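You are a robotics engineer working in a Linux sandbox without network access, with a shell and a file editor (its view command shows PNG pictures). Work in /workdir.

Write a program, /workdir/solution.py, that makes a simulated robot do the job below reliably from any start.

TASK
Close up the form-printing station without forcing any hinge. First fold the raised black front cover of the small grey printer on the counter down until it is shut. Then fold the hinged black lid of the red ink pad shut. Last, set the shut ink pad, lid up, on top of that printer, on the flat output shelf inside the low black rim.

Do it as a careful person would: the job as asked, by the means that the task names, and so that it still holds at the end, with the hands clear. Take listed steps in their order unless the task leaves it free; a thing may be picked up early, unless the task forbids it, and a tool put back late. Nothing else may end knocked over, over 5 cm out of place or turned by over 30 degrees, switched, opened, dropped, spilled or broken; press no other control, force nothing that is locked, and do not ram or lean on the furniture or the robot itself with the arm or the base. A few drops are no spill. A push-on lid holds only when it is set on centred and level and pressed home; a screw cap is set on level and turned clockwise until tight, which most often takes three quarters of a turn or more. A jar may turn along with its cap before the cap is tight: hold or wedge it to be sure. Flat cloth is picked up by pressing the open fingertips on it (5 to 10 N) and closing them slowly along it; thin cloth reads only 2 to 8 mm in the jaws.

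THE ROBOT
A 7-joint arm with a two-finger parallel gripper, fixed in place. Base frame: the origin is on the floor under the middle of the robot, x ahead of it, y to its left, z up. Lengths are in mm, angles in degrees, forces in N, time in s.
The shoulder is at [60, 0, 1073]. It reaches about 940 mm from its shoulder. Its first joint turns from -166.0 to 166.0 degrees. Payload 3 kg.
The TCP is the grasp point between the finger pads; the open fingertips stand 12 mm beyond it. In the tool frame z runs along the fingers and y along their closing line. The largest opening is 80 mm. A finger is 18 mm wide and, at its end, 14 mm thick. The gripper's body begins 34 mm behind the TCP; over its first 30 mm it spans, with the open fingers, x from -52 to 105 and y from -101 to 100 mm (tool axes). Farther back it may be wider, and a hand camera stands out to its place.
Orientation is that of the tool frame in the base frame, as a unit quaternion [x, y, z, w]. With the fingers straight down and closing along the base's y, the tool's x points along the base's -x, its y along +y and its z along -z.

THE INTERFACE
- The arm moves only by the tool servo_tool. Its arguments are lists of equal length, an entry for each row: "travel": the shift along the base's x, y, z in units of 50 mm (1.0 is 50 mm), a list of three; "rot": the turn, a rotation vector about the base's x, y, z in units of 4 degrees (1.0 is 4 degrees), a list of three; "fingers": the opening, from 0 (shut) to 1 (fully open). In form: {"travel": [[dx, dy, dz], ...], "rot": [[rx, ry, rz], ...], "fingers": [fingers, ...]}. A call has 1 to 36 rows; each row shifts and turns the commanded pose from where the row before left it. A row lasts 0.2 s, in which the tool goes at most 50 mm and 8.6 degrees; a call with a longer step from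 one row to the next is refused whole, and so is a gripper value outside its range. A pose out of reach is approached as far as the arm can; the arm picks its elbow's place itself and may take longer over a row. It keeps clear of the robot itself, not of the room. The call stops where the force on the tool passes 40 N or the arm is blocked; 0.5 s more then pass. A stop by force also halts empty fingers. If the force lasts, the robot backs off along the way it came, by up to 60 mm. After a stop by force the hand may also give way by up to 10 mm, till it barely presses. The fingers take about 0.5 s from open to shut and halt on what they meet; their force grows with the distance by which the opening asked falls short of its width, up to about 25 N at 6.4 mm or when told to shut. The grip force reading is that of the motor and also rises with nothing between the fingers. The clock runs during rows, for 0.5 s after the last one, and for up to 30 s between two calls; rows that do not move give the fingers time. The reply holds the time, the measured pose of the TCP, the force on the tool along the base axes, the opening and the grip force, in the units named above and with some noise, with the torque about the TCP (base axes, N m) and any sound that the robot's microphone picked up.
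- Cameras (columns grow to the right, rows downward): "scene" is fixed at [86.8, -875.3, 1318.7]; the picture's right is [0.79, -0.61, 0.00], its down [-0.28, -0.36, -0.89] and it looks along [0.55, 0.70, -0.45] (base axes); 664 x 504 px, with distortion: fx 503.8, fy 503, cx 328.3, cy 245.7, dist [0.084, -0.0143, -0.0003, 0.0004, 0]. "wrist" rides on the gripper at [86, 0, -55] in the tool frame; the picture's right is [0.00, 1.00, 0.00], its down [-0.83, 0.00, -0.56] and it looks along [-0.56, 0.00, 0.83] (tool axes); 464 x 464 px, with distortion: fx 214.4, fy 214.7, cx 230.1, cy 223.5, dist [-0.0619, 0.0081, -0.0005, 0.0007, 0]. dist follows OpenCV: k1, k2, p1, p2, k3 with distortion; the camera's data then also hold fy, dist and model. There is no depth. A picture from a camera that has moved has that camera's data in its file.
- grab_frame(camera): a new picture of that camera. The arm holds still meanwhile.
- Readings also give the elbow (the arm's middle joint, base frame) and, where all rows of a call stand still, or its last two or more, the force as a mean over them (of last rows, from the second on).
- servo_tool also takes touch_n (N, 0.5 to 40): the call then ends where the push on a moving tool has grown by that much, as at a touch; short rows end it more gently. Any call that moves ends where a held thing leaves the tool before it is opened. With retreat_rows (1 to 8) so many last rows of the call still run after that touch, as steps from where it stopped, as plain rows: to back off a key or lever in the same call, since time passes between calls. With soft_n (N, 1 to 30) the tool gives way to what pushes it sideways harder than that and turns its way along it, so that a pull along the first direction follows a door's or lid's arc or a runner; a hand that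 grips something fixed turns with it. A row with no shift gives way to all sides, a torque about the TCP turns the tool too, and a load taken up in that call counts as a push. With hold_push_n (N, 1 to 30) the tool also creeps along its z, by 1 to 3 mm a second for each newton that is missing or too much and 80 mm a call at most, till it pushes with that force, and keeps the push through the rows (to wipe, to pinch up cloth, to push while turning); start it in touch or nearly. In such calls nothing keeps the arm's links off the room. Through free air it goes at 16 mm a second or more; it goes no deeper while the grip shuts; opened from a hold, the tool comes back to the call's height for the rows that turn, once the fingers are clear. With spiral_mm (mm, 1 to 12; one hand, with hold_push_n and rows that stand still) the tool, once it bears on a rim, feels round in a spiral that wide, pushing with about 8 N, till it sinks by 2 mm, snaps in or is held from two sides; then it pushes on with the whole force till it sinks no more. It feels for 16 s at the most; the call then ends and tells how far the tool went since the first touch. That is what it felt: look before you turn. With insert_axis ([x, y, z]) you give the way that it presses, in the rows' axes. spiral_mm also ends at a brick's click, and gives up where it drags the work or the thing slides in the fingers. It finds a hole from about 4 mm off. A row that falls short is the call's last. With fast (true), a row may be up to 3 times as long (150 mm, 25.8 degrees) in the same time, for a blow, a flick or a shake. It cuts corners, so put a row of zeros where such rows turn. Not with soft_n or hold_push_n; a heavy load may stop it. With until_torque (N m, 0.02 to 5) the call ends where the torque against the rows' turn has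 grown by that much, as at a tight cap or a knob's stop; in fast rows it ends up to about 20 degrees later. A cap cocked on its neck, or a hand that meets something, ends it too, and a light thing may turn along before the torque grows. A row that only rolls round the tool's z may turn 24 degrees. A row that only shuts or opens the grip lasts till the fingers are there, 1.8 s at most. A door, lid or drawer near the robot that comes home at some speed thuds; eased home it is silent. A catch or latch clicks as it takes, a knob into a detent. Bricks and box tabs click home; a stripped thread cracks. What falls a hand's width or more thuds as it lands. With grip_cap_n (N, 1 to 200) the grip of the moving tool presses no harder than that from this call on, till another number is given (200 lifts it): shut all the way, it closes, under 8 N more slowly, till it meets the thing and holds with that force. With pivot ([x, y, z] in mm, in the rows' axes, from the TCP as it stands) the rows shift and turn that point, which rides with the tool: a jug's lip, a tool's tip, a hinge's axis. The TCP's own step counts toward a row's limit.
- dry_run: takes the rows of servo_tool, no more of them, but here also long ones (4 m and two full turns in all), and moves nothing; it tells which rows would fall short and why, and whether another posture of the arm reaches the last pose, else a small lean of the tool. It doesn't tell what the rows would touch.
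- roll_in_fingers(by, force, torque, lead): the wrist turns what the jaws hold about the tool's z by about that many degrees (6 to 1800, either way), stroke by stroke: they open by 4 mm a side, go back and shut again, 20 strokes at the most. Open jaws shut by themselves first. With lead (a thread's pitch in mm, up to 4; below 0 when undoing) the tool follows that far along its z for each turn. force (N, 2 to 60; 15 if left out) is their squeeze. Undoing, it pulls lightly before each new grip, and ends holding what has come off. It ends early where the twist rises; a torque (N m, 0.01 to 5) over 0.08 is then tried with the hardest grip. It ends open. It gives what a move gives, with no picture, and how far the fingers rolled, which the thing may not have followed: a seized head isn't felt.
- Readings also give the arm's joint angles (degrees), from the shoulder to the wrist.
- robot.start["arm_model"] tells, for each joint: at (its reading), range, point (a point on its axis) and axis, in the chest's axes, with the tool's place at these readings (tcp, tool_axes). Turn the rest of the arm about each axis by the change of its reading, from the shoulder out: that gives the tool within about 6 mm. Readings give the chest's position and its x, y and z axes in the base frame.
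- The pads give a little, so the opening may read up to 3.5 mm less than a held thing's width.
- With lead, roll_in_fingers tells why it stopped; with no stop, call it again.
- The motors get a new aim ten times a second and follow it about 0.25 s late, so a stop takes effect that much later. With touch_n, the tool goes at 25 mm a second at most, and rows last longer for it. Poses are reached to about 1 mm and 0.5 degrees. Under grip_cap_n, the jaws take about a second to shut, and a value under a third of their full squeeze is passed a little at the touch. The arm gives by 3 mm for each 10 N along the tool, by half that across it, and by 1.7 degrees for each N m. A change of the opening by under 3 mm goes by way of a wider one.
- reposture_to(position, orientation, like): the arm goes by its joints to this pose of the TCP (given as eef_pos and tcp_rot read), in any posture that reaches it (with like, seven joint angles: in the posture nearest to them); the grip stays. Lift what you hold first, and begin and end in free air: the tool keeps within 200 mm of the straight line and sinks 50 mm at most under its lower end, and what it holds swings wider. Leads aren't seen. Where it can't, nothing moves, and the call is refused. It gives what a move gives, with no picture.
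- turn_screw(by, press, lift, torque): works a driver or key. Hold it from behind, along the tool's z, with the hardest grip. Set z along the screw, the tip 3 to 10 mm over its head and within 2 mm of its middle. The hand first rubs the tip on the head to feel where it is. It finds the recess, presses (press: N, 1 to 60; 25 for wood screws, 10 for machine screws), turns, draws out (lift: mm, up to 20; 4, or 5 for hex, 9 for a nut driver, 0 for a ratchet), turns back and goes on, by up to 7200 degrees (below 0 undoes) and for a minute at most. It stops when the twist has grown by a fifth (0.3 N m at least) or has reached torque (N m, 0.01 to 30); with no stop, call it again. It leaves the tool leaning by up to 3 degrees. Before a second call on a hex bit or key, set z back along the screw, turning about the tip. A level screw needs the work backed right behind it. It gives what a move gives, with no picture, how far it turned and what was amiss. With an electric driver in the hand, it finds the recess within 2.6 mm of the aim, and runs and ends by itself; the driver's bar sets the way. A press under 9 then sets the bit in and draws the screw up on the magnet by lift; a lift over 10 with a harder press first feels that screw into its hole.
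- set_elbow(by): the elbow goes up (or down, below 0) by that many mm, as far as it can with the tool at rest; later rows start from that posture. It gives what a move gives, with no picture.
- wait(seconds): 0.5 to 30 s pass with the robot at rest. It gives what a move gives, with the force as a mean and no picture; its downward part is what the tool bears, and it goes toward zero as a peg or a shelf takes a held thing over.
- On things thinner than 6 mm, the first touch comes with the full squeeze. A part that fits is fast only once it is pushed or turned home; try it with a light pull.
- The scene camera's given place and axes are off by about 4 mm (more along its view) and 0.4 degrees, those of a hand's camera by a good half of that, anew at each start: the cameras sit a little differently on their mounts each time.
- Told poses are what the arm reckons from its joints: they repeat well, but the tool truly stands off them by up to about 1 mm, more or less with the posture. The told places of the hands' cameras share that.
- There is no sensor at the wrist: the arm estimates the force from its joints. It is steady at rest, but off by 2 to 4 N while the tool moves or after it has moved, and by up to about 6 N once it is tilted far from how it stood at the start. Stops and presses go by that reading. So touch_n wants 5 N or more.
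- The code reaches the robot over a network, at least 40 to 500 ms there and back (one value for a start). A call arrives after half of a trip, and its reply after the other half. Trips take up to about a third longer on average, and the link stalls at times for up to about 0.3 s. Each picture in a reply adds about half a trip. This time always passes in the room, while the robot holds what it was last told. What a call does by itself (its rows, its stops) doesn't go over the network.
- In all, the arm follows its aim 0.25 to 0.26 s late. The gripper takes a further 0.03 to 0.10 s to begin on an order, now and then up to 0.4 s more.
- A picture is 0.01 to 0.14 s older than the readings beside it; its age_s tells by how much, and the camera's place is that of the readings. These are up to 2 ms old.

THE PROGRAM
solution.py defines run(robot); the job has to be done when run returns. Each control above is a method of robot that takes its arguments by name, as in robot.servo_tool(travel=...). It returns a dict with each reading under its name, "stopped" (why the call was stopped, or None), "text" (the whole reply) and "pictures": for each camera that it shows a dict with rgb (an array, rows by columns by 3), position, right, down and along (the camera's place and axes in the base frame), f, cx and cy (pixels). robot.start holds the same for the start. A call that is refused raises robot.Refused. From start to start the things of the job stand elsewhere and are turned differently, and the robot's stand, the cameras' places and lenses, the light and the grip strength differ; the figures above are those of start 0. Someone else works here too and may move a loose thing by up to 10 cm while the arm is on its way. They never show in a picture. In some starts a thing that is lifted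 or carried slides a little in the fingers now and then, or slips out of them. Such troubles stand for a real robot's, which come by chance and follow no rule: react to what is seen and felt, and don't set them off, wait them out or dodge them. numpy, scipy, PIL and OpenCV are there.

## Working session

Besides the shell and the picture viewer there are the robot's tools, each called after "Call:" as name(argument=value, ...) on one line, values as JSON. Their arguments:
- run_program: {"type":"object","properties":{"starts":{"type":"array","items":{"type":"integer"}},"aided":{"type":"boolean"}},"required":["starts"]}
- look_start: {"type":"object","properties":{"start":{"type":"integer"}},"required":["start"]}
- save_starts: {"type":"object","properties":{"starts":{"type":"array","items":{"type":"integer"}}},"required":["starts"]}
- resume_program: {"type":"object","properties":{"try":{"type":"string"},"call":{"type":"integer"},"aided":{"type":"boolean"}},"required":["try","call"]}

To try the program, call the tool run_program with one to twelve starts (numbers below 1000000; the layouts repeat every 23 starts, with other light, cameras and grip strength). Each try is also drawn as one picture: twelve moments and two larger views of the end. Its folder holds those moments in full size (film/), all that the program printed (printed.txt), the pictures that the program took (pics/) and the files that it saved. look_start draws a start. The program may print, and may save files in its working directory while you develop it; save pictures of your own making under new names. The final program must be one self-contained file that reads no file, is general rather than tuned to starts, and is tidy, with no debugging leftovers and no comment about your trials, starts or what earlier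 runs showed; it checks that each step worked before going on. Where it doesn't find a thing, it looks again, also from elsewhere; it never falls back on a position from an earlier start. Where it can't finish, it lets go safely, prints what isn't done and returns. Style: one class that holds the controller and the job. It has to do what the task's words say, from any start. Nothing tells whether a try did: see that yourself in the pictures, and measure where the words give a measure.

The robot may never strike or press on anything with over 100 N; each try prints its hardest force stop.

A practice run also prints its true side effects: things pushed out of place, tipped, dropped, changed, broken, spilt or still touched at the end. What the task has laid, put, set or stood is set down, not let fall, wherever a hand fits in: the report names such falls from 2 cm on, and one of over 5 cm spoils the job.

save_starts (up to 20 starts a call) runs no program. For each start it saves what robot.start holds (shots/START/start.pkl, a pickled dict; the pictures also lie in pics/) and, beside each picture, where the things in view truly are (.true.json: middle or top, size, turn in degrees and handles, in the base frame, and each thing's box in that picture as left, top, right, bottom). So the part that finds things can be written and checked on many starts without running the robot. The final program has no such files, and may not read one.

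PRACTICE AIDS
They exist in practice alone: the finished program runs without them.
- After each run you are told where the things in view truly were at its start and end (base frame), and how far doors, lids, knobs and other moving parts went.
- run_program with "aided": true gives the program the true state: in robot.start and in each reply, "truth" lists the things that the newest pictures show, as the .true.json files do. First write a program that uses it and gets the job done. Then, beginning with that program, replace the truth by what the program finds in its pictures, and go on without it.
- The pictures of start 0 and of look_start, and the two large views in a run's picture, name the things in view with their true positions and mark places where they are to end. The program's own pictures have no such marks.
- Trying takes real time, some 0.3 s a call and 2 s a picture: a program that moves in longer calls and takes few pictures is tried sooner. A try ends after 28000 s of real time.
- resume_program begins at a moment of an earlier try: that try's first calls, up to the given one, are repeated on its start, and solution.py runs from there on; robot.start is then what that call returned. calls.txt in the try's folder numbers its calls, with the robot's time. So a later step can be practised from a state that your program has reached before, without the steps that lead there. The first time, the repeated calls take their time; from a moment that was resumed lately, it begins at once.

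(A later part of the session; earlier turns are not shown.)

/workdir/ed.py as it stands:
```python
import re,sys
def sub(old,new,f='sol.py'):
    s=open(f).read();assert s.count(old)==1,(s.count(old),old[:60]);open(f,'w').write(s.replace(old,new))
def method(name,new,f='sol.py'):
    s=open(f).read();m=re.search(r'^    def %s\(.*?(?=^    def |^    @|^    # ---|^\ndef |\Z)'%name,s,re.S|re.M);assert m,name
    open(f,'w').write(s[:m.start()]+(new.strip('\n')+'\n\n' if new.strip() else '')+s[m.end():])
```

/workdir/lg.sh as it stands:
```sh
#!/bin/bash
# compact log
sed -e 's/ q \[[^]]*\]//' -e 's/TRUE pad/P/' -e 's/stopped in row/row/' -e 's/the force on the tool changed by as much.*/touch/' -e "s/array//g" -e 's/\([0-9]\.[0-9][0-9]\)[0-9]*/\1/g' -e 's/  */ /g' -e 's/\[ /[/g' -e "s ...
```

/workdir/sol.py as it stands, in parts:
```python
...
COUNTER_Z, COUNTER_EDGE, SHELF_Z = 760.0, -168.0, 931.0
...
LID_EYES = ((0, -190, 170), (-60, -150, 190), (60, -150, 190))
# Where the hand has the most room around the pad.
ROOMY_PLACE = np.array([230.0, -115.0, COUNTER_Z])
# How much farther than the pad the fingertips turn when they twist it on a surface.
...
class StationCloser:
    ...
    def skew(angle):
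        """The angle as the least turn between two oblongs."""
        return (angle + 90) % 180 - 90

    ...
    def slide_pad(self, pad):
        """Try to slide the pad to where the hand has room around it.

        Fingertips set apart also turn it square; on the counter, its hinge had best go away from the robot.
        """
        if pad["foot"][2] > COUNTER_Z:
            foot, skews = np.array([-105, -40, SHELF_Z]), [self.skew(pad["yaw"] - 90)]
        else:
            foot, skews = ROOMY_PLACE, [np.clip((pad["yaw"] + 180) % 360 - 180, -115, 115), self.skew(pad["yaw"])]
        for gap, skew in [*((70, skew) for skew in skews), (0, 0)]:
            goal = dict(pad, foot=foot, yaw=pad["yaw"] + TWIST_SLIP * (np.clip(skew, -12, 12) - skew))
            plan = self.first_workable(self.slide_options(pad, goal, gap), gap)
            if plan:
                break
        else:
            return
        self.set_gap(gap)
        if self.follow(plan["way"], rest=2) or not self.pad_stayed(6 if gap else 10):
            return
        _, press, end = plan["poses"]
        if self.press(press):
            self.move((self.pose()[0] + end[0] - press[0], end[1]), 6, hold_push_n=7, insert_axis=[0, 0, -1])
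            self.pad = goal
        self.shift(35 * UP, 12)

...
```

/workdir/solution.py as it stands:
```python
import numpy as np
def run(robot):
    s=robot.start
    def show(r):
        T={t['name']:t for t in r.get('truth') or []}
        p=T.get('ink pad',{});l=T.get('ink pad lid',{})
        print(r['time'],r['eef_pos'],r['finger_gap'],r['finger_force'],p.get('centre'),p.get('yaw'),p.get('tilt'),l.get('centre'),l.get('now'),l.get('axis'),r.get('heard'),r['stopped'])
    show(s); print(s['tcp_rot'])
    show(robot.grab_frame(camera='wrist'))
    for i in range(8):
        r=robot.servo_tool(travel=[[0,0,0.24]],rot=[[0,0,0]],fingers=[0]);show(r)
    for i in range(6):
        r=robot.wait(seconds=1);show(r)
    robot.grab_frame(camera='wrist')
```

```bash
cd /workdir && export OMP_NUM_THREADS=1 OPENBLAS_NUM_THREADS=1 && cp sol.py sol_v7a.py && python - <<'E'
from ed import *
sub('''ROOMY_PLACE = np.array([230.0, -115.0, COUNTER_Z])''','''ROOMY_PLACE, ROOMY_YAW = np.array([230.0, -115.0, COUNTER_Z]), 8''')
sub('''# Where the hand has the most room around the pad.''','''# Where and how the pad must lie for the hand to have the most room around it.''')
sub('''            foot, skews = ROOMY_PLACE, [np.clip((pad["yaw"] + 180) % 360 - 180, -115, 115), self.skew(pad["yaw"])]
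''','''            off = (pad["yaw"] - ROOMY_YAW + 180) % 360 - 180
            foot, skews = ROOMY_PLACE, [np.clip(off, -107, 107), self.skew(off)]
''')
sub('''np.clip(skew, -12, 12) - skew''','''np.clip(skew, -4, 4) - skew''')
E
(python mc2.py 0 23 > a.txt 2>&1 &  (for i in 24 25 70 93 94; do python mc2.py $i 1; done; python mc2.py 100 18) > b.txt 2>&1; wait); cat a.txt b.txt
```

```text
0 s0 [216. -79.] -46 lid 11 slid0>-46 grasp 12 rel y0 cam-1.0 tilt0.00 lowy -115 highy -100 maxz 984 n 70 over 0.0 t2.7
1 s1 [ 226. -109.] 10 lid 14 grasp 15 rel y-48 cam0.9 tilt0.50 lowy -110 highy -110 maxz 987 n 42 over 0.0 t0.3
2 s2 [201. -87.] -67 lid 14 slid0>-67 slid70>4 grasp 14 rel y-48 cam0.8 tilt0.57 lowy -115 highy -100 maxz 987 n 46 over 0.0 t1.4
3 s3 [231. -91.] 168 lid 14 slid70>-176 grasp 14 rel y-48 cam0.9 tilt0.34 lowy -125 highy -125 maxz 986 n 67 over 1.2 t4.2
4 s4 [ 203. -105.] -66 lid 14 slid0>-66 slid70>4 grasp 19 rel y0 cam0.9 tilt0.42 lowy -115 highy -115 maxz 986 n 46 over 0.0 t2.0
5 s5 [ 227. -125.] 174 lid 11 grasp 8 rel y0 cam0.8 tilt0.57 lowy -125 highy -100 maxz 987 n 92 over 0.3 t3.3
6 s6 [ 253. -122.] -93 lid 11 slid70>4 grasp 19 rel y0 cam0.9 tilt0.42 lowy -115 highy -115 maxz 986 n 46 over 0.0 t1.4
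7 s7 [229. -78.] -56 lid 13 slid0>-56 grasp 6 rel y-25 cam-1.0 tilt0.09 lowy -115 highy -100 maxz 985 n 67 over 0.0 t2.9
8 s8 [232. -76.] 91 lid 11 slid0>91 slid70>12 grasp 21 rel y0 cam0.9 tilt0.42 lowy -115 highy -115 maxz 986 n 45 over 0.0 t2.0
9 s9 [223. -98.] 116 lid 8 slid0>116 slid70>13 grasp 18 rel y0 cam0.9 tilt0.50 lowy -115 highy -110 maxz 987 n 46 over 0.0 t1.7
10 s10 [220. -88.] 106 lid 12 slid0>106 slid70>12 grasp 11 rel y-25 cam-1.0 tilt-0.09 lowy -115 highy -100 maxz 985 n 46 over 0.0 t2.0
11 s11 [212. -95.] 167 lid 13 slid0>167 grasp 18 rel y-48 cam1.0 tilt0.26 lowy -130 highy -130 maxz 986 n 71 over 4.9 t4.7
12 s12 [221. -94.] 1 lid 7 slid0>1 grasp 19 rel y0 cam0.9 tilt0.42 lowy -115 highy -115 maxz 986 n 46 over 0.0 t2.1
13 s13 [ 202. -110.] -79 lid 5 slid0>-79 slid70>4 grasp 11 rel y-25 cam-1.0 tilt-0.09 lowy -115 highy -100 maxz 985 n 47 over 0.0 t2.2
14 s14 [223. -87.] 155 lid 14 slid0>155 grasp 17 rel y-48 cam1.0 tilt0.26 lowy -130 highy -130 maxz 986 n 73 over 5.1 t2.7
15 s15 [230. -57.] 164 lid 14 slid0>164 grasp 19 rel y-48 cam1.0 tilt0.26 lowy -130 highy -130 maxz 986 n 72 over 5.0 t4.2
16 s16 [221. -91.] -172 lid 14 slid0>-172 grasp 9 rel y-48 cam0.9 tilt0.34 lowy -125 highy -125 maxz 986 n 67 over 1.2 t4.4
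17 s17 [ 198. -126.] -1 lid 5 slid0>-1 grasp 14 rel y0 cam0.8 tilt0.57 lowy -115 highy -100 maxz 987 n 49 over 0.0 t1.4
18 s18 [213. -91.] 85 lid 7 slid0>85 slid70>12 grasp 12 rel y0 cam0.8 tilt0.57 lowy -115 highy -100 maxz 987 n 47 over 0.0 t1.9
19 s19 [191. -92.] -109 lid 14 slid0>-109 slid70>-6 grasp 11 rel y0 cam0.9 tilt0.50 lowy -115 highy -110 maxz 987 n 49 over 0.0 t1.7
20 s20 [ 214. -117.] 63 lid 10 slid0>63 slid70>12 grasp 12 rel y0 cam0.8 tilt0.57 lowy -115 highy -100 maxz 987 n 47 over 0.0 t1.6
21 s21 [ 204. -128.] -180 lid 13 grasp 32 rel y-48 cam0.9 tilt0.34 lowy -128 highy -125 maxz 986 n 68 over 3.5 t2.8
22 s22 [ 214. -123.] 160 lid 14 grasp 23 rel y0 cam-1.0 tilt0.00 lowy -123 highy -100 maxz 984 n 46 over 0.2 t0.4
24 s1 [ 240. -131.] -60 lid 13 slid70>4 grasp 14 rel y-25 cam0.8 tilt0.57 lowy -115 highy -100 maxz 987 n 47 over 0.0 t0.6
25 s2 [ 174. -135.] -102 lid 9 slid0>-102 slid70>1 grasp 14 rel y-48 cam0.8 tilt0.57 lowy -115 highy -100 maxz 987 n 47 over 0.0 t1.4
70 s1 [ 176. -130.] -95 lid 14 slid0>-95 slid70>4 grasp 14 rel y-25 cam0.8 tilt0.57 lowy -115 highy -100 maxz 987 n 47 over 0.0 t1.6
93 s1 [215. -65.] -160 lid 10 slid0>-160 slid70>-57 slid70>4 grasp 19 rel y-48 cam0.9 tilt0.50 lowy -115 highy -110 maxz 987 n 45 over 0.0 t2.6
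94 s2 [202. -81.] -122 lid 14 slid0>-122 slid70>-19 slid70>4 grasp 14 rel y-48 cam0.8 tilt0.57 lowy -115 highy -100 maxz 987 n 46 over 0.0 t1.6
100 s8 [211. -94.] -133 lid 14 slid0>-133 grasp 11 rel y-48 cam-1.0 tilt0.17 lowy -130 highy -100 maxz 985 n 58 over 2.2 t2.0
101 s9 [ 239. -104.] 152 lid 12 grasp 13 rel y-48 cam1.0 tilt0.26 lowy -130 highy -130 maxz 986 n 73 over 2.8 t1.1
102 s10 [ 186. -124.] -56 lid 14 slid0>-56 grasp 6 rel y0 cam-1.0 tilt0.09 lowy -115 highy -100 maxz 985 n 58 over 0.0 t2.1
103 s11 [ 197. -111.] -114 lid 9 slid0>-114 slid70>-11 grasp 10 rel y-48 cam1.0 tilt0.26 lowy -130 highy -130 maxz 986 n 45 over 2.4 t2.0
104 s12 [223. -97.] -84 lid 14 slid0>-84 slid70>4 grasp 19 rel y0 cam0.9 tilt0.42 lowy -115 highy -115 maxz 986 n 46 over 0.0 t2.2
105 s13 [226. -93.] -106 lid 4 slid0>-106 slid70>-3 grasp 11 rel y-25 cam-1.0 tilt-0.09 lowy -115 highy -100 maxz 985 n 48 over 0.0 t2.1
106 s14 [ 199. -115.] -64 lid 14 slid0>-64 slid70>4 grasp 14 rel y0 cam0.8 tilt0.57 lowy -115 highy -100 maxz 987 n 48 over 0.0 t2.2
107 s15 [247. -85.] 1 lid 4 slid70>4 grasp 14 rel y0 cam0.8 tilt0.57 lowy -115 highy -100 maxz 987 n 48 over 0.0 t0.7
108 s16 [ 203. -110.] -153 lid 14 slid0>-153 slid70>-50 slid70>4 grasp 14 rel y0 cam0.8 tilt0.57 lowy -115 highy -100 maxz 987 n 48 over 0.0 t1.7
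109 s17 [200. -72.] -110 lid 14 slid0>-110 slid70>-7 grasp 11 rel y-25 cam0.9 tilt0.42 lowy -115 highy -115 maxz 986 n 47 over 0.0 t1.9
110 s18 [ 225. -110.] 135 lid 8 grasp 10 rel y-48 cam-1.0 tilt0.26 lowy -110 highy -100 maxz 986 n 40 over 0.0 t0.4
111 s19 [ 181. -126.] -116 lid 4 slid0>-116 slid70>-13 grasp 8 rel y-48 cam1.0 tilt0.26 lowy -130 highy -130 maxz 986 n 45 over 2.4 t1.7
112 s20 [ 258. -130.] 116 lid 8 slid70>13 grasp 18 rel y0 cam0.9 tilt0.50 lowy -115 highy -110 maxz 987 n 46 over 0.0 t1.2
113 s21 [242. -87.] 180 lid 14 slid70>-176 grasp 14 rel y-48 cam0.9 tilt0.34 lowy -125 highy -125 maxz 986 n 67 over 1.2 t3.7
114 s22 [215. -81.] 141 lid 10 slid0>141 grasp 19 rel y0 cam-1.0 tilt0.00 lowy -115 highy -100 maxz 984 n 45 over 0.0 t1.5
115 s0 [244. -92.] -102 lid 12 slid0>-102 slid70>1 grasp 11 rel y-25 cam-1.0 tilt-0.09 lowy -115 highy -100 maxz 985 n 47 over 0.0 t2.3
116 s1 [195. -78.] -67 lid 14 slid0>-67 slid70>4 grasp 14 rel y-25 cam0.8 tilt0.57 lowy -115 highy -100 maxz 987 n 47 over 0.0 t1.6
117 s2 [204. -81.] -71 lid 14 slid0>-71 slid70>4 grasp 14 rel y-48 cam0.8 tilt0.57 lowy -115 highy -100 maxz 987 n 46 over 0.0 t1.5
```

```bash
cd /workdir && cat sol.py dbg.py > solution.py && python -m py_compile solution.py && ls runs | tail -3
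```

```text
036_start312
037_start307
038_start312
```

Call:
run_program(starts=[314,6,9,19,5,11], aided=true)

```text
start 314: the program ran to its end; ended at 166 s after 49 calls; force stops 0; side effects: none; picture: runs/039_start314/film.png
truly, at the start (base frame, mm): printer cover middle [340.0, 722.0, 937.0], turned to 80.0 degrees (shut 0.0, open 135.0); ink pad lid middle [378.0, 531.0, 802.0], turned to 105.1 degrees (shut 0.0, open 178.0); ink pad middle [423.0, 556.0, 766.0], turned 119.0 degrees; printer output shelf top [205.0, 856.0, 931.0], turned -45.0 degrees; copy key middle [-290.0, 728.0, 986.0], slid to -0.0 (shut 0.0, open 2.0); printer power switch middle [248.0, 581.0, 789.0], turned to -12.0 degrees (shut -12.0, open 12.0)
truly, at the end (base frame, mm): printer cover middle [320.0, 743.0, 871.0], turned to -0.0 degrees (shut 0.0, open 135.0); ink pad lid middle [179.0, 818.0, 945.0], turned to -0.0 degrees (shut 0.0, open 178.0); ink pad middle [179.0, 818.0, 937.0], turned 45.0 degrees; printer output shelf top [205.0, 856.0, 931.0], turned -45.0 degrees; form printer middle [284.0, 795.0, 857.0], turned -45.0 degrees; paper guide middle [305.0, 648.0, 813.0], slid to 0.0 (shut 0.0, open 34.0); printer power switch middle [248.0, 581.0, 789.0], turned to -12.0 degrees (shut -12.0, open 12.0); print key middle [318.0, 997.0, 932.0], slid to -0.0 (shut 0.0, open 2.0); form printer plug middle [303.0, 1103.0, 1060.0], turned -45.0 degrees; copier lid middle [-209.0, 1035.0, 1005.0], turned to -0.0 degrees (shut 0.0, open 80.0); form printer cord middle [287.0, 1082.0, 859.0]
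truly, parts that move: printer cover turns from 0 (shut) to 135 (open) degrees: 80 at the start, -0 to 80 on the way, -0 at the end; ink pad lid turns from 0 (shut) to 178 (open) degrees: 105.1 at the start, -0 to 105.1 on the way, -0 at the end; copy key slides from 0 (shut) to 2 (open) mm: -0 at the start, -0 to -0 on the way, -0 at the end; printer power switch turns from -12 (shut) to 12 (open) degrees: -12 at the start, -12 to -12 on the way, -12 at the end; paper guide slides from 0 (shut) to 34 (open) mm: 0 at the start, 0 to 0 on the way, 0 at the end; print key slides from 0 (shut) to 2 (open) mm: -0 at the start, -0 to -0 on the way, -0 at the end; copier lid turns from 0 (shut) to 80 (open) degrees: -0 at the start, -0 to -0 on the way, -0 at the end
Done: the cover and the ink pad are shut, and the pad lies on the output shelf.

start 6: the program ran to its end; ended at 175 s after 53 calls; force stops 0; side effects: none; picture: runs/039_start6/film.png
truly, at the start (base frame, mm): printer cover middle [752.0, 270.0, 937.0], turned to 80.0 degrees (shut 0.0, open 135.0); ink pad lid middle [625.0, 19.0, 802.0], turned to 105.1 degrees (shut 0.0, open 178.0); ink pad middle [628.0, 71.0, 766.0], turned 177.0 degrees; printer output shelf top [750.0, 460.0, 931.0], turned -90.0 degrees; printer power switch middle [586.0, 235.0, 789.0], turned to -12.0 degrees (shut -12.0, open 12.0); paper guide middle [674.0, 242.0, 813.0], slid to 0.0 (shut 0.0, open 34.0); top sheet of the pile middle [877.0, 36.0, 1030.0], its own corners [[765.0, 171.0, 1005.0], [757.0, -90.0, 1056.0], [988.0, -98.0, 1058.0], [997.0, 166.0, 1027.0]], 100% lying open; wad of forms middle [869.0, 37.0, 1014.0], turned -90.0 degrees; fish skin crisp middle [625.0, -20.0,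 798.0], turned -153.0 degrees; fish skin crisp middle [656.0, -4.0, 797.0], turned -155.0 degrees; fish skin crisp middle [643.0, -19.0, 790.0], turned -162.0 degrees; fish skin crisp middle [656.0, -35.0, 802.0], turned -172.0 degrees; wad of forms middle [886.0, 37.0, 999.0], turned -90.0 degrees; fish skin crisp middle [605.0, -31.0, 781.0], turned -141.0 degrees; fish skin crisp middle [628.0, -41.0, 789.0], turned -172.0 degrees; wad of forms middle [882.0, 39.0, 986.0], turned -90.0 degrees
truly, at the end (base frame, mm): printer cover middle [752.0, 298.0, 871.0], turned to -0.0 degrees (shut 0.0, open 135.0); ink pad lid middle [751.0, 452.0, 945.0], turned to -0.0 degrees (shut 0.0, open 178.0); ink pad middle [751.0, 452.0, 937.0], turned 0.0 degrees; printer output shelf top [750.0, 460.0, 931.0], turned -90.0 degrees; form printer middle [763.0, 361.0, 857.0], turned -90.0 degrees; paper guide middle [674.0, 243.0, 813.0], slid to 0.0 (shut 0.0, open 34.0); printer power switch middle [586.0, 235.0, 789.0], turned to -12.0 degrees (shut -12.0, open 12.0); print key middle [930.0, 480.0, 932.0], slid to -0.0 (shut 0.0, open 2.0); copy key middle [310.0, 720.0, 986.0], slid to -0.0 (shut 0.0, open 2.0); form printer plug middle [994.0, 565.0, 1060.0], turned -90.0 degrees
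truly, parts that move: printer cover turns from 0 (shut) to 135 (open) degrees: 80 at the start, -0 to 80 on the way, -0 at the end; ink pad lid turns from 0 (shut) to 178 (open) degrees: 105.1 at the start, -0 to 105.1 on the way, -0 at the end; printer power switch turns from -12 (shut) to 12 (open) degrees: -12 at the start, -12 to -12 on the way, -12 at the end; paper guide slides from 0 (shut) to 34 (open) mm: 0 at the start, 0 to 0 on the way, 0 at the end; print key slides from 0 (shut) to 2 (open) mm: -0 at the start, -0 to -0 on the way, -0 at the end; copy key slides from 0 (shut) to 2 (open) mm: -0 at the start, -0 to -0 on the way, -0 at the end
Done: the cover and the ink pad are shut, and the pad lies on the output shelf.

start 9: the program ran to its end; ended at 219 s after 76 calls; force stops 0; side effects: none; picture: runs/039_start9/film.png
truly, at the start (base frame, mm): printer cover middle [340.0, 722.0, 937.0], turned to 80.0 degrees (shut 0.0, open 135.0); ink pad lid middle [341.0, 550.0, 802.0], turned to 105.1 degrees (shut 0.0, open 178.0); ink pad middle [390.0, 533.0, 766.0], turned 71.0 degrees; printer output shelf top [205.0, 856.0, 931.0], turned -45.0 degrees
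truly, at the end (base frame, mm): printer cover middle [320.0, 743.0, 871.0], turned to -0.0 degrees (shut 0.0, open 135.0); ink pad lid middle [210.0, 849.0, 945.0], turned to -0.0 degrees (shut 0.0, open 178.0); ink pad middle [210.0, 849.0, 937.0], turned 45.0 degrees; printer output shelf top [205.0, 856.0, 931.0], turned -45.0 degrees; form printer middle [284.0, 795.0, 857.0], turned -45.0 degrees; paper guide middle [305.0, 648.0, 813.0], slid to 0.0 (shut 0.0, open 34.0); print key middle [318.0, 997.0, 932.0], slid to -0.0 (shut 0.0, open 2.0); printer power switch middle [248.0, 581.0, 789.0], turned to -12.0 degrees (shut -12.0, open 12.0); copy key middle [-290.0, 728.0, 986.0], slid to -0.0 (shut 0.0, open 2.0); form printer plug middle [303.0, 1103.0, 1060.0], turned -45.0 degrees; copier lid middle [-209.0, 1035.0, 1005.0], turned to -0.0 degrees (shut 0.0, open 80.0); form printer cord middle [287.0, 1082.0, 859.0]
truly, parts that move: printer cover turns from 0 (shut) to 135 (open) degrees: 80 at the start, -0 to 80 on the way, -0 at the end; ink pad lid turns from 0 (shut) to 178 (open) degrees: 105.1 at the start, -0 to 105.1 on the way, -0 at the end; paper guide slides from 0 (shut) to 34 (open) mm: 0 at the start, 0 to 0 on the way, 0 at the end; printer power switch turns from -12 (shut) to 12 (open) degrees: -12 at the start, -12 to -12 on the way, -12 at the end; print key slides from 0 (shut) to 2 (open) mm: -0 at the start, -0 to -0 on the way, -0 at the end; copy key slides from 0 (shut) to 2 (open) mm: -0 at the start, -0 to -0 on the way, -0 at the end; copier lid turns from 0 (shut) to 80 (open) degrees: -0 at the start, -0 to -0 on the way, -0 at the end
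Done: the cover and the ink pad are shut, and the pad lies on the output shelf.
The pad left the fingers on the way and looks alike either way up: check that its lid is on top.

start 19: the program ran to its end; ended at 588 s after 112 calls; force stops 0; side effects: none; picture: runs/039_start19/film.png
truly, at the start (base frame, mm): printer cover middle [341.0, 722.0, 937.0], turned to 80.0 degrees (shut 0.0, open 135.0); ink pad lid middle [394.0, 513.0, 802.0], turned to 105.1 degrees (shut 0.0, open 178.0); ink pad middle [371.0, 559.0, 766.0], turned -154.0 degrees; printer output shelf top [205.0, 856.0, 931.0], turned -45.0 degrees; copy key middle [-290.0, 728.0, 986.0], slid to -0.0 (shut 0.0, open 2.0)
truly, at the end (base frame, mm): printer cover middle [320.0, 743.0, 871.0], turned to -0.0 degrees (shut 0.0, open 135.0); ink pad lid middle [366.0, 563.0, 802.0], turned to 104.8 degrees (shut 0.0, open 178.0); ink pad middle [346.0, 611.0, 766.0], turned -157.0 degrees; fish skin crisp middle [456.0, 428.0, 798.0], turned -108.0 degrees; fish skin crisp middle [467.0, 461.0, 797.0], turned -110.0 degrees; fish skin crisp middle [468.0, 441.0, 790.0], turned -117.0 degrees; fish skin crisp middle [450.0, 406.0, 781.0], turned -96.0 degrees; fish skin crisp middle [489.0, 440.0, 802.0], turned -127.0 degrees; fish skin crisp middle [473.0, 415.0, 789.0], turned -127.0 degrees; fish skin crisp middle [490.0, 468.0, 792.0], turned -104.0 degrees; fish skin crisp middle [485.0, 469.0, 779.0], turned -134.0 degrees; fish skin crisp middle [481.0, 436.0, 774.0], turned -121.0 degrees; fish skin crisp middle [469.0, 386.0, 793.0], turned -153.0 degrees; printer power switch middle [248.0, 581.0, 789.0], turned to -12.0 degrees (shut -12.0, open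 12.0); fish skin crisp middle [490.0, 414.0, 797.0], turned -103.0 degrees; fish skin crisp middle [492.0, 431.0, 790.0], turned -119.0 degrees
truly, parts that move: printer cover turns from 0 (shut) to 135 (open) degrees: 80 at the start, -0 to 80 on the way, -0 at the end; ink pad lid turns from 0 (shut) to 178 (open) degrees: 105.1 at the start, 104.8 to 105.1 on the way, 104.8 at the end; copy key slides from 0 (shut) to 2 (open) mm: -0 at the start, -0 to -0 on the way, -0 at the end; paper guide slides from 0 (shut) to 34 (open) mm: 0 at the start, 0 to 0 on the way, 0 at the end; printer power switch turns from -12 (shut) to 12 (open) degrees: -12 at the start, -12 to -12 on the way, -12 at the end; print key slides from 0 (shut) to 2 (open) mm: -0 at the start, -0 to -0 on the way, -0 at the end; copier lid turns from 0 (shut) to 80 (open) degrees: -0 at the start, -0 to -0 on the way, -0 at the end
Stopped: the ink pad's lid wouldn't shut. Not done: shut the ink pad; set the ink pad on the shelf.

start 5: the program ran to its end; ended at 150 s after 43 calls; force stops 0; side effects: none; picture: runs/039_start5/film.png
truly, at the start (base frame, mm): printer cover middle [793.0, -270.0, 937.0], turned to 80.0 degrees (shut 0.0, open 135.0); ink pad lid middle [548.0, -263.0, 802.0], turned to 105.1 degrees (shut 0.0, open 178.0); ink pad middle [581.0, -303.0, 766.0], turned 39.0 degrees; printer output shelf top [926.0, -134.0, 931.0], turned -135.0 degrees; fish skin crisp middle [422.0, -382.0, 784.0], turned 171.0 degrees; fish skin crisp middle [457.0, -398.0, 793.0], turned 117.0 degrees; wrapped sweet middle [372.0, -470.0, 788.0], turned -177.0 degrees; fish skin crisp middle [433.0, -382.0, 781.0], turned 178.0 degrees; fish skin crisp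 middle [458.0, -449.0, 799.0], turned 121.0 degrees; wrapped sweet middle [354.0, -468.0, 779.0], turned 143.0 degrees; wrapped sweet middle [406.0, -493.0, 794.0], turned 116.0 degrees; fish skin crisp middle [448.0, -412.0, 784.0], turned 133.0 degrees; fish skin crisp middle [492.0, -436.0, 803.0], turned 162.0 degrees; fish skin crisp middle [499.0, -385.0, 798.0], turned 162.0 degrees; wrapped sweet middle [377.0, -507.0, 792.0], turned -147.0 degrees; wrapped sweet middle [374.0, -487.0, 783.0], turned 171.0 degrees
truly, at the end (base frame, mm): printer cover middle [813.0, -250.0, 871.0], turned to -0.0 degrees (shut 0.0, open 135.0); ink pad lid middle [889.0, -108.0, 945.0], turned to -0.0 degrees (shut 0.0, open 178.0); ink pad middle [889.0, -108.0, 937.0], turned -45.0 degrees; printer output shelf top [926.0, -134.0, 931.0], turned -135.0 degrees; form printer middle [865.0, -214.0, 857.0], turned -135.0 degrees; paper guide middle [719.0, -235.0, 813.0], slid to 0.0 (shut 0.0, open 34.0); printer power switch middle [651.0, -177.0, 789.0], turned to -12.0 degrees (shut -12.0, open 12.0); print key middle [1068.0, -247.0, 932.0], slid to -0.0 (shut 0.0, open 2.0); form printer plug middle [1173.0, -233.0, 1060.0], turned -135.0 degrees; copier lid middle [1106.0, 280.0, 1005.0], turned to -0.0 degrees (shut 0.0, open 80.0); form printer cord middle [1153.0, -217.0, 859.0]
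truly, parts that move: printer cover turns from 0 (shut) to 135 (open) degrees: 80 at the start, -0 to 80 on the way, -0 at the end; ink pad lid turns from 0 (shut) to 178 (open) degrees: 105.1 at the start, -0 to 105.1 on the way, -0 at the end; paper guide slides from 0 (shut) to 34 (open) mm: 0 at the start, 0 to 0 on the way, 0 at the end; printer power switch turns from -12 (shut) to 12 (open) degrees: -12 at the start, -12 to -12 on the way, -12 at the end; print key slides from 0 (shut) to 2 (open) mm: -0 at the start, -0 to -0 on the way, -0 at the end; copier lid turns from 0 (shut) to 80 (open) degrees: -0 at the start, -0 to -0 on the way, -0 at the end
Done: the cover and the ink pad are shut, and the pad lies on the output shelf.

start 11: the program ran to its end; ended at 152 s after 48 calls; force stops 0; side effects: none; picture: runs/039_start11/film.png
truly, at the start (base frame, mm): printer cover middle [340.0, 722.0, 937.0], turned to 80.0 degrees (shut 0.0, open 135.0); ink pad lid middle [340.0, 516.0, 802.0], turned to 105.1 degrees (shut 0.0, open 178.0); ink pad middle [384.0, 543.0, 766.0], turned 122.0 degrees; printer output shelf top [205.0, 856.0, 931.0], turned -45.0 degrees; printer power switch middle [248.0, 581.0, 789.0], turned to -12.0 degrees (shut -12.0, open 12.0)
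truly, at the end (base frame, mm): printer cover middle [320.0, 743.0, 871.0], turned to -0.0 degrees (shut 0.0, open 135.0); ink pad lid middle [179.0, 815.0, 945.0], turned to -0.0 degrees (shut 0.0, open 178.0); ink pad middle [179.0, 815.0, 937.0], turned 45.0 degrees; printer output shelf top [205.0, 856.0, 931.0], turned -45.0 degrees; form printer middle [284.0, 795.0, 857.0], turned -45.0 degrees; paper guide middle [305.0, 648.0, 813.0], slid to 0.0 (shut 0.0, open 34.0); printer power switch middle [248.0, 581.0, 789.0], turned to -12.0 degrees (shut -12.0, open 12.0); print key middle [318.0, 997.0, 932.0], slid to -0.0 (shut 0.0, open 2.0); copy key middle [-290.0, 728.0, 986.0], slid to -0.0 (shut 0.0, open 2.0); form printer plug middle [303.0, 1103.0, 1060.0], turned -45.0 degrees; copier lid middle [-209.0, 1035.0, 1005.0], turned to -0.0 degrees (shut 0.0, open 80.0); form printer cord middle [287.0, 1082.0, 859.0]
truly, parts that move: printer cover turns from 0 (shut) to 135 (open) degrees: 80 at the start, -0 to 80 on the way, -0 at the end; ink pad lid turns from 0 (shut) to 178 (open) degrees: 105.1 at the start, -0 to 105.1 on the way, -0 at the end; printer power switch turns from -12 (shut) to 12 (open) degrees: -12 at the start, -12 to -12 on the way, -12 at the end; paper guide slides from 0 (shut) to 34 (open) mm: 0 at the start, 0 to 0 on the way, 0 at the end; print key slides from 0 (shut) to 2 (open) mm: -0 at the start, -0 to -0 on the way, -0 at the end; copier lid turns from 0 (shut) to 80 (open) degrees: -0 at the start, -0 to -0 on the way, -0 at the end; copy key slides from 0 (shut) to 2 (open) mm: -0 at the start, -0 to -0 on the way, -0 at the end
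Done: the cover and the ink pad are shut, and the pad lies on the output shelf.
```

```bash
cd /workdir && ./lg.sh 039_start19 230 | sed -n 1,140p
```

```text
spot_printer (0.20, ([19.3, 681.8, 0. ]), 315.10)
spot_printer (0.80, ([294.5, 751.9, 0. ]), 313.81)
frame [294.5 751.9 0. ] -46.19 mount [87.4 1.8 -59.4] (TRUE pivot, ([-0.6, 9.6, 921. ]), -45.0)
 t15.1 n1 at [-77.8 -484.4 1155.3] F [-0.3 -0.5 0.1] gap 0.0 P [192.2 -78.3 766. ] yaw -108 tilt 0 lid 105.1 cov 80.0 
 t19.1 n14 at [-19.5 -106.3 1140.3] F [0.3 -0.7 0.9] gap 0.0 P [192.2 -78.3 766. ] yaw -108 tilt 0 lid 105.1 cov 80.0 
spot_printer (1.0, ([-1.2, 8.9, 0. ]), 1.01)
frame [300.1 759. 0. ] -45.17 mount [87.4 1.8 -59.4] (TRUE pivot, ([0.6, 0.7, 921. ]), -45.0)
plan {room: 14} 1.1 s
 t29.1 n17 at [34.9 -108.9 1035.7] F [1.1 1.1 -0.5] gap 0.0 P [191.8 -90.7 766. ] yaw -109 tilt 0 lid 105.1 cov 80.0 
 t31.5 n7 {touch_n: 8} at [34.8 -110. 1004.7] F [0.5 1.2 0. ] gap 0.0 P [191.8 -90.7 766. ] yaw -109 tilt 0 lid 105.1 cov 80.0 
 t40.8 n38 {touch_n: 9} at [51.6 -113.9 875.6] F [-0.1 -0.4 -0.2] gap 0.0 P [191.8 -90.7 766. ] yaw -109 tilt 0 lid 105.1 cov 3.4 
 t46.3 n33 {touch_n: 5} at [47.4 -113.4 871.7] F [1.4 -1.7 0.7] gap 0.0 P [191.8 -90.7 766. ] yaw -109 tilt 0 lid 105.1 cov -0.0 HEARD thud STOP row 23: touch
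 t48.1 n4 at [78.8 -123.7 903.5] F [-0.4 -1. 0.2] gap 0.0 P [191.8 -90.7 766. ] yaw -109 tilt 0 lid 105.1 cov -0.0 
fold True shut pose [46.4 -114.1 872.9]
 t51.0 n8 at [166.2 -160.7 916.8] F [-1.9 0.8 -0.8] gap 0.0 P [191.8 -90.7 766. ] yaw -109 tilt 0 lid 105.1 cov -0.0 
spot_pad {foot: ([191.7, -89.3, 760. ]), yaw: 250.74, angle: 105.0, share: 1.0} P [191.8 -90.7 766. ] yaw -109 tilt 0 lid 105.1 cov -0.0
 t58.0 n7 at [134.9 -234.6 858.3] F [-2.2 0.6 -1. ] gap 0.0 P [191.8 -90.7 766. ] yaw -109 tilt 0 lid 105.1 cov -0.0 
spot_pad {foot: ([191.7, -89.3, 760. ]), yaw: 250.74, angle: 105.0, share: 1.0} P [191.8 -90.7 766. ] yaw -109 tilt 0 lid 105.1 cov -0.0
plan {room: 14} 7.2 s
 t77.4 n26 at [277.7 -118.8 864.3] F [0.7 0.7 -0.7] gap 0.0 P [191.8 -90.7 766. ] yaw -109 tilt 0 lid 105.1 cov -0.0 
stayed True {foot: ([191.8, -91.1, 760. ]), yaw: 251.19, angle: 105.0, share: 0.80} P [191.8 -90.7 766. ] yaw -109 tilt 0 lid 105.1 cov -0.0
 t80.7 n7 {touch_n: 8} at [276.6 -118.6 833.4] F [0.3 0.4 0.1] gap 0.0 P [137.3 -71.8 766. ] yaw -112 tilt 0 lid 104.8 cov -0.0 
stayed False {foot: ([173.2, -87.1, 760. ]), yaw: 245.83, angle: 105.0, share: 0.21} P [137.3 -71.8 766. ] yaw -112 tilt 0 lid 104.8 cov -0.0
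 t83.2 n4 at [276.2 -119.4 863.6] F [-0.1 0.9 -0.1] gap 0.0 P [137.3 -71.8 766. ] yaw -112 tilt 0 lid 104.8 cov -0.0 
fold False shut pose [174.6 -85.2 793.4]
 t85.5 n5 at [184. -118.9 939.6] F [-0.9 0.6 -0.6] gap 0.0 P [137.3 -71.8 766. ] yaw -112 tilt 0 lid 104.8 cov -0.0 
spot_pad {foot: ([136.8, -73.3, 760. ]), yaw: 68.48, angle: 66.5, share: 0.60} P [137.3 -71.8 766. ] yaw -112 tilt 0 lid 104.8 cov -0.0
 t91.7 n6 at [123. -132.8 941.9] F [-1.3 0.4 -0.3] gap 0.0 P [137.3 -71.8 766. ] yaw -112 tilt 0 lid 104.8 cov -0.0 
spot_pad {foot: ([136.9, -73.3, 760. ]), yaw: 68.28, angle: 68.5, share: 0.59} P [137.3 -71.8 766. ] yaw -112 tilt 0 lid 104.8 cov -0.0
 t100.9 n9 at [-11.3 -61.1 1094.1] F [0.6 -0.7 -0.3] gap 0.0 P [137.3 -71.8 766. ] yaw -112 tilt 0 lid 104.8 cov -0.0 
spot_pad {foot: ([-39.2, -96.6, 931. ]), yaw: 91.27, angle: 0, share: 0.47} P [137.3 -71.8 766. ] yaw -112 tilt 0 lid 104.8 cov -0.0
 t106.4 n14 at [305.9 -116.2 922.5] F [-0.4 -1. -0.3] gap 0.0 P [137.3 -71.8 766. ] yaw -112 tilt 0 lid 104.8 cov -0.0 
spot_pad {foot: ([92.3, -56.8, 760. ]), yaw: 73.05, angle: 11.0, share: 0.41} P [137.3 -71.8 766. ] yaw -112 tilt 0 lid 104.8 cov -0.0
 t112.9 n9 at [78.5 -117.3 942.3] F [-0.7 1.1 -0.6] gap 0.0 P [137.3 -71.8 766. ] yaw -112 tilt 0 lid 104.8 cov -0.0 
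spot_pad {foot: ([92.3, -56.8, 760. ]), yaw: 73.05, angle: 11.0, share: 0.41} P [137.3 -71.8 766. ] yaw -112 tilt 0 lid 104.8 cov -0.0
 t122.3 n9 at [-37.9 -43.8 1103.8] F [0.7 -0.6 -0.5] gap 0.0 P [137.3 -71.8 766. ] yaw -112 tilt 0 lid 104.8 cov -0.0 
spot_pad {foot: ([-130.9, 80.7, 931. ]), yaw: 181.37, angle: 0, share: 0.45} P [137.3 -71.8 766. ] yaw -112 tilt 0 lid 104.8 cov -0.0
 t127.3 n13 at [277.7 -123. 1023.9] F [0.8 -0.8 -0.8] gap 0.0 P [137.3 -71.8 766. ] yaw -112 tilt 0 lid 104.8 cov -0.0 
spot_pad {foot: ([134.4, -73.5, 760. ]), yaw: 67.53, angle: 65.5, share: 0.63} P [137.3 -71.8 766. ] yaw -112 tilt 0 lid 104.8 cov -0.0
 t143.2 n51 at [157.8 -179.5 913.1] F [-0.8 -0.3 -1. ] gap 0.0 P [137.3 -71.8 766. ] yaw -112 tilt 0 lid 104.8 cov -0.0 
spot_pad {foot: ([133.8, -75.3, 760. ]), yaw: 69.50, angle: 5.0, share: 0.58} P [137.3 -71.8 766. ] yaw -112 tilt 0 lid 104.8 cov -0.0
 t160.7 n50 at [-36.7 -69.7 1192.4] F [0.6 -0.4 -0.8] gap 0.0 P [137.3 -71.8 766. ] yaw -112 tilt 0 lid 104.8 cov -0.0 
spot_pad {foot: ([-45.7, -120.2, 931. ]), yaw: 90.03, angle: 0, share: 0.47} P [137.3 -71.8 766. ] yaw -112 tilt 0 lid 104.8 cov -0.0
 t172.3 n41 at [209.5 -161.8 909.1] F [-1.1 -0.1 0. ] gap 0.0 P [137.3 -71.8 766. ] yaw -112 tilt 0 lid 104.8 cov -0.0 
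spot_pad {foot: ([135. , -71.6, 760. ]), yaw: 248.60, angle: 105.5, share: 0.73} P [137.3 -71.8 766. ] yaw -112 tilt 0 lid 104.8 cov -0.0
 t178.1 n7 at [133.6 -214.6 867.5] F [-1.8 -0.3 -0.1] gap 0.0 P [137.3 -71.8 766. ] yaw -112 tilt 0 lid 104.8 cov -0.0 
spot_pad {foot: ([135. , -71.6, 760. ]), yaw: 248.60, angle: 105.5, share: 0.73} P [137.3 -71.8 766. ] yaw -112 tilt 0 lid 104.8 cov -0.0
plan None 21.3 s
plan None 0.0 s
plan None 0.0 s
plan None 0.0 s
 t211.3 n13 at [235.1 -219.6 886.2] F [-1.5 -1.3 -0.7] gap 0.0 P [137.3 -71.8 766. ] yaw -112 tilt 0 lid 104.8 cov -0.0 
spot_pad {foot: ([103.6, -65.9, 760. ]), yaw: 97.14, angle: 150.5, share: 0.12} P [137.3 -71.8 766. ] yaw -112 tilt 0 lid 104.8 cov -0.0
 t217.1 n6 at [105.4 -209.1 867.3] F [-2.7 -0.3 -0.2] gap 0.0 P [137.3 -71.8 766. ] yaw -112 tilt 0 lid 104.8 cov -0.0 
spot_pad {foot: ([101.6, -67.2, 760. ]), yaw: 95.63, angle: 151.0, share: 0.11} P [137.3 -71.8 766. ] yaw -112 tilt 0 lid 104.8 cov -0.0
 t234.2 n15 at [-126.9 -129.4 1081.7] F [-1.4 0.6 -0.9] gap 0.0 P [137.3 -71.8 766. ] yaw -112 tilt 0 lid 104.8 cov -0.0 
spot_pad {foot: ([-129.1, 84.5, 931. ]), yaw: 0.27, angle: 0, share: 0.47} P [137.3 -71.8 766. ] yaw -112 tilt 0 lid 104.8 cov -0.0
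 t239.2 n13 at [189.3 -209. 999.8] F [-1.4 1. -0.6] gap 0.0 P [137.3 -71.8 766. ] yaw -112 tilt 0 lid 104.8 cov -0.0 
spot_pad {foot: ([134.5, -69.3, 760. ]), yaw: 68.06, angle: 65.5, share: 0.65} P [137.3 -71.8 766. ] yaw -112 tilt 0 lid 104.8 cov -0.0
 t246.6 n8 at [116.7 -196.9 889.2] F [-1.6 -1. -1.2] gap 0.0 P [137.3 -71.8 766. ] yaw -112 tilt 0 lid 104.8 cov -0.0 
spot_pad {foot: ([134. , -69.4, 760. ]), yaw: 68.16, angle: 64.5, share: 0.71} P [137.3 -71.8 766. ] yaw -112 tilt 0 lid 104.8 cov -0.0
plan {room: 5.11} 6.8 s
 t266.4 n22 at [115. -32.2 878.6] F [-1.1 -1.6 -0.6] gap 0.0 P [137.3 -71.8 766. ] yaw -112 tilt 0 lid 104.8 cov -0.0 
stayed False {foot: ([135.7, -73.9, 760. ]), yaw: 68.36, angle: 64.5, share: 0.33} P [137.3 -71.8 766. ] yaw -112 tilt 0 lid 104.8 cov -0.0
fold False shut pose [169.3 -52.9 793.4]
 t272.4 n20 at [278.9 -123. 1023.6] F [0.6 0.4 0.5] gap 0.0 P [137.3 -71.8 766. ] yaw -112 tilt 0 lid 104.8 cov -0.0 
spot_pad {foot: ([134.9, -73.4, 760. ]), yaw: 67.51, angle: 65.5, share: 0.63} P [137.3 -71.8 766. ] yaw -112 tilt 0 lid 104.8 cov -0.0
 t279.8 n12 at [134.2 -162.4 938.2] F [-2.1 -0.3 -0.3] gap 0.0 P [137.3 -71.8 766. ] yaw -112 tilt 0 lid 104.8 cov -0.0 
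spot_pad {foot: ([134.9, -73.4, 760. ]), yaw: 67.51, angle: 65.5, share: 0.63} P [137.3 -71.8 766. ] yaw -112 tilt 0 lid 104.8 cov -0.0
 t289.3 n12 at [-39.4 -68.3 1193.9] F [-0.1 -0.1 -0.1] gap 0.0 P [137.3 -71.8 766. ] yaw -112 tilt 0 lid 104.8 cov -0.0 
spot_pad {foot: ([-45.2, -70.5, 931. ]), yaw: 89.43, angle: 0, share: 0.54} P [137.3 -71.8 766. ] yaw -112 tilt 0 lid 104.8 cov -0.0
 t303.0 n48 at [231.7 -138.9 921.3] F [-0.4 0.9 -0.2] gap 0.0 P [137.3 -71.8 766. ] yaw -112 tilt 0 lid 104.8 cov -0.0 
spot_pad {foot: ([134.6, -72. , 760. ]), yaw: 248.46, angle: 105.5, share: 0.73} P [137.3 -71.8 766. ] yaw -112 tilt 0 lid 104.8 cov -0.0
 t309.6 n9 at [199.1 -198.6 884.6] F [-1.6 0.3 -0.5] gap 0.0 P [137.3 -71.8 766. ] yaw -112 tilt 0 lid 104.8 cov -0.0 
spot_pad {foot: ([135. , -72.2, 760. ]), yaw: 248.53, angle: 105.0, share: 0.73} P [137.3 -71.8 766. ] yaw -112 tilt 0 lid 104.8 cov -0.0
elbow [-29. 75.1 74.8 143. -155.9 42.5 -172.8] [-22.5 56.2 73.2 140.8 -159.3 35.2 -151.7] time: 318.4
eef_pos: [300.4, 478.2, 884.4]
tcp_rot: [0.27, 0.83, 0.47, 0.04]
contact_force: [-1.9, 0.6, -0.7]
moment: [-0.25, -0.01, -0.17]
finger_gap: 0.0
finger_force: 21.0
joint angles: [-22.5, 
plan None 26.6 s
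plan None 0.0 s
plan None 0.0 s
plan None 0.0 s
 t349.0 n9 at [230.8 -138.7 918.1] F [0.4 0.4 -0.4] gap 0.0 P [137.3 -71.8 766. ] yaw -112 tilt 0 lid 104.8 cov -0.0 
spot_pad {foot: ([134.7, -71.9, 760. ]), yaw: 248.49, angle: 105.5, share: 0.73} P [137.3 -71.8 766. ] yaw -112 tilt 0 lid 104.8 cov -0.0
 t355.0 n7 at [153.2 -199.7 889.8] F [-1.2 -0.1 -1.5] gap 0.0 P [137.3 -71.8 766. ] yaw -112 tilt 0 lid 104.8 cov -0.0 
spot_pad {foot: ([134.7, -71.9, 760. ]), yaw: 248.49, angle: 105.5, share: 0.73} P [137.3 -71.8 766. ] yaw -112 tilt 0 lid 104.8 cov -0.0
elbow [-1.9 35. 69.7 139.5 -132.1 46.2 -121.7] [49. 14.2 19.1 135.2 -132.9 27.1 -100. ] time: 362.5
eef_pos: [266.6, 509.6, 889.8]
tcp_rot: [0.50, 0.74, 0.42, 0.07]
contact_force: [-0.3, 0.7, -0.4]
moment: [-0.29, 0.21, -0.07]
finger_gap: 0.0
finger_force: 20.7
joint angles: [49.0, 1
plan None 13.1 s
plan None 0.0 s
plan None 0.0 s
plan None 0.0 s
 t378.9 n6 at [278.1 -161.3 916.8] F [0. -1.1 0. ] gap 0.0 P [137.3 -71.8 766. ] yaw -112 tilt 0 lid 104.8 cov -0.0 
 t388.4 n35 at [382.8 -223.6 961.6] F [2. 1.1 -0.6] gap 0.0 P [137.3 -71.8 766. ] yaw -112 tilt 0 lid 104.8 cov -0.0 
wrist [43.3 23.7 -0.2 111.6 -140.8 -26.1 -96.9] [57.6 0. -14.3 135.1 -0.5 49.8 -96.3]
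spot_pad {foot: ([134.9, -71.9, 760. ]), yaw: 248.58, angle: 105.0, share: 0.66} P [137.3 -71.8 766. ] yaw -112 tilt 0 lid 104.8 cov -0.0
 t395.6 n11 at [112. -177.1 914. ] F [-0.7 0.7 0.7] gap 0.0 P [137.3 -71.8 766. ] yaw -112 tilt 0 lid 104.8 cov -0.0 
spot_pad {foot: ([133.8, -71.5, 760. ]), yaw: 248.60, angle: 106.5, share: 0.71} P [137.3 -71.8 766. ] yaw -112 tilt 0 lid 104.8 cov -0.0
plan None 13.0 s
plan None 0.0 s
plan None 0.0 s
plan None 0.0 s
 t416.9 n6 at [123.7 -171. 892.4] F [-0.9 2.3 -0.3] gap 0.0 P [137.3 -71.8 766. ] yaw -112 tilt 0 lid 104.8 cov -0.0 
spot_pad {foot: ([137. , -70.4, 760. ]), yaw: 248.23, angle: 105.0, share: 0.9} P [137.3 -71.8 766. ] yaw -112 tilt 0 lid 104.8 cov -0.0
 t423.1 n5 at [72.3 -197.4 884. ] F [-1.3 0.8 -0.7] gap 0.0 P [137.3 -71.8 766. ] yaw -112 tilt 0 lid 104.8 cov -0.0 
spot_pad {foot: ([137. , -70.4, 760. ]), yaw: 248.23, angle: 105.0, share: 0.9} P [137.3 -71.8 766. ] yaw -112 tilt 0 lid 104.8 cov -0.0
plan None 13.4 s
plan None 0.0 s
plan None 0.0 s
plan None 0.0 s
 t445.7 n8 at [218.6 -142.7 936.6] F [-0.3 1.8 0.4] gap 0.0 P [137.3 -71.8 766. ] yaw -112 tilt 0 lid 104.8 cov -0.0 
spot_pad {foot: ([94.4, -58.6, 760. ]), yaw: 75.91, angle: 155.0, share: 0.18} P [137.3 -71.8 766. ] yaw -112 tilt 0 lid 104.8 cov -0.0
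 t453.2 n14 at [79.7 -118.8 943.3] F [-1.7 -0. -0.8] gap 0.0 P [137.3 -71.8 766. ] yaw -112 tilt 0 lid 104.8 cov -0.0 
spot_pad {foot: ([125.6, -73.6, 760. ]), yaw: 284.10, angle: 138.0, share: 0.32} P [137.3 -71.8 766. ] yaw -112 tilt 0 lid 104.8 cov -0.0
 t462.5 n9 at [-37.4 -43.6 1103.9] F [0.6 -0.7 -0.2] gap 0.0 P [137.3 -71.8 766. ] yaw -112 tilt 0 lid 104.8 cov -0.0 
spot_pad {foot: ([-131.3, 81.6, 931. ]), yaw: 181.27, angle: 0, share: 0.47} P [137.3 -71.8 766. ] yaw -112 tilt 0 lid 104.8 cov -0.0
 t467.4 n13 at [277.7 -122.2 1023.4] F [0.7 0. -0.1] gap 0.0 P [137.3 -71.8 766. ] yaw -112 tilt 0 lid 104.8 cov -0.0 
spot_pad {foot: ([134.2, -73.2, 760. ]), yaw: 68.02, angle: 65.5, share: 0.60} P [137.3 -71.8 766. ] yaw -112 tilt 0 lid 104.8 cov -0.0
 t473.8 n8 at [119.9 -133.1 942.5] F [-0.9 0.5 -1.2] gap 0.0 P [137.3 -71.8 766. ] yaw -112 tilt 0 lid 104.8 cov -0.0 
spot_pad {foot: ([131.4, -74.7, 760. ]), yaw: 69.29, angle: 5.0, share: 0.7} P [137.3 -71.8 766. ] yaw -112 tilt 0 lid 104.8 cov -0.0
 t482.9 n12 at [-38.9 -67.8 1194.3] F [0.1 0.6 -0.7] gap 0.0 P [137.3 -71.8 766. ] yaw -112 tilt 0 lid 104.8 cov -0.0 
spot_pad {foot: ([-45.5, -69.1, 931. ]), yaw: 89.63, angle: 0, share: 0.54} P [137.3 -71.8 766. ] yaw -112 tilt 0 lid 104.8 cov -0.0
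 t494.8 n41 at [207.3 -160. 909.9] F [-1.6 1.6 -0.7] gap 0.0 P [137.3 -71.8 766. ] yaw -112 tilt 0 lid 104.8 cov -0.0 
spot_pad {foot: ([135.1, -71.4, 760. ]), yaw: 248.49, angle: 105.5, share: 0.73} P [137.3 -71.8 766. ] yaw -112 tilt 0 lid 104.8 cov -0.0
 t501.4 n7 at [133.1 -214.8 867.3] F [-1.8 -0.1 -0.4] gap 0.0 P [137.3 -71.8 766. ] yaw -112 tilt 0 lid 104.8 cov -0.0 
spot_pad {foot: ([135.1, -71.4, 760. ]), yaw: 248.49, angle: 105.5, share: 0.73} P [137.3 -71.8 766. ] yaw -112 tilt 0 lid 104.8 cov -0.0
plan None 28.1 s
plan None 0.0 s
plan None 0.0 s
```

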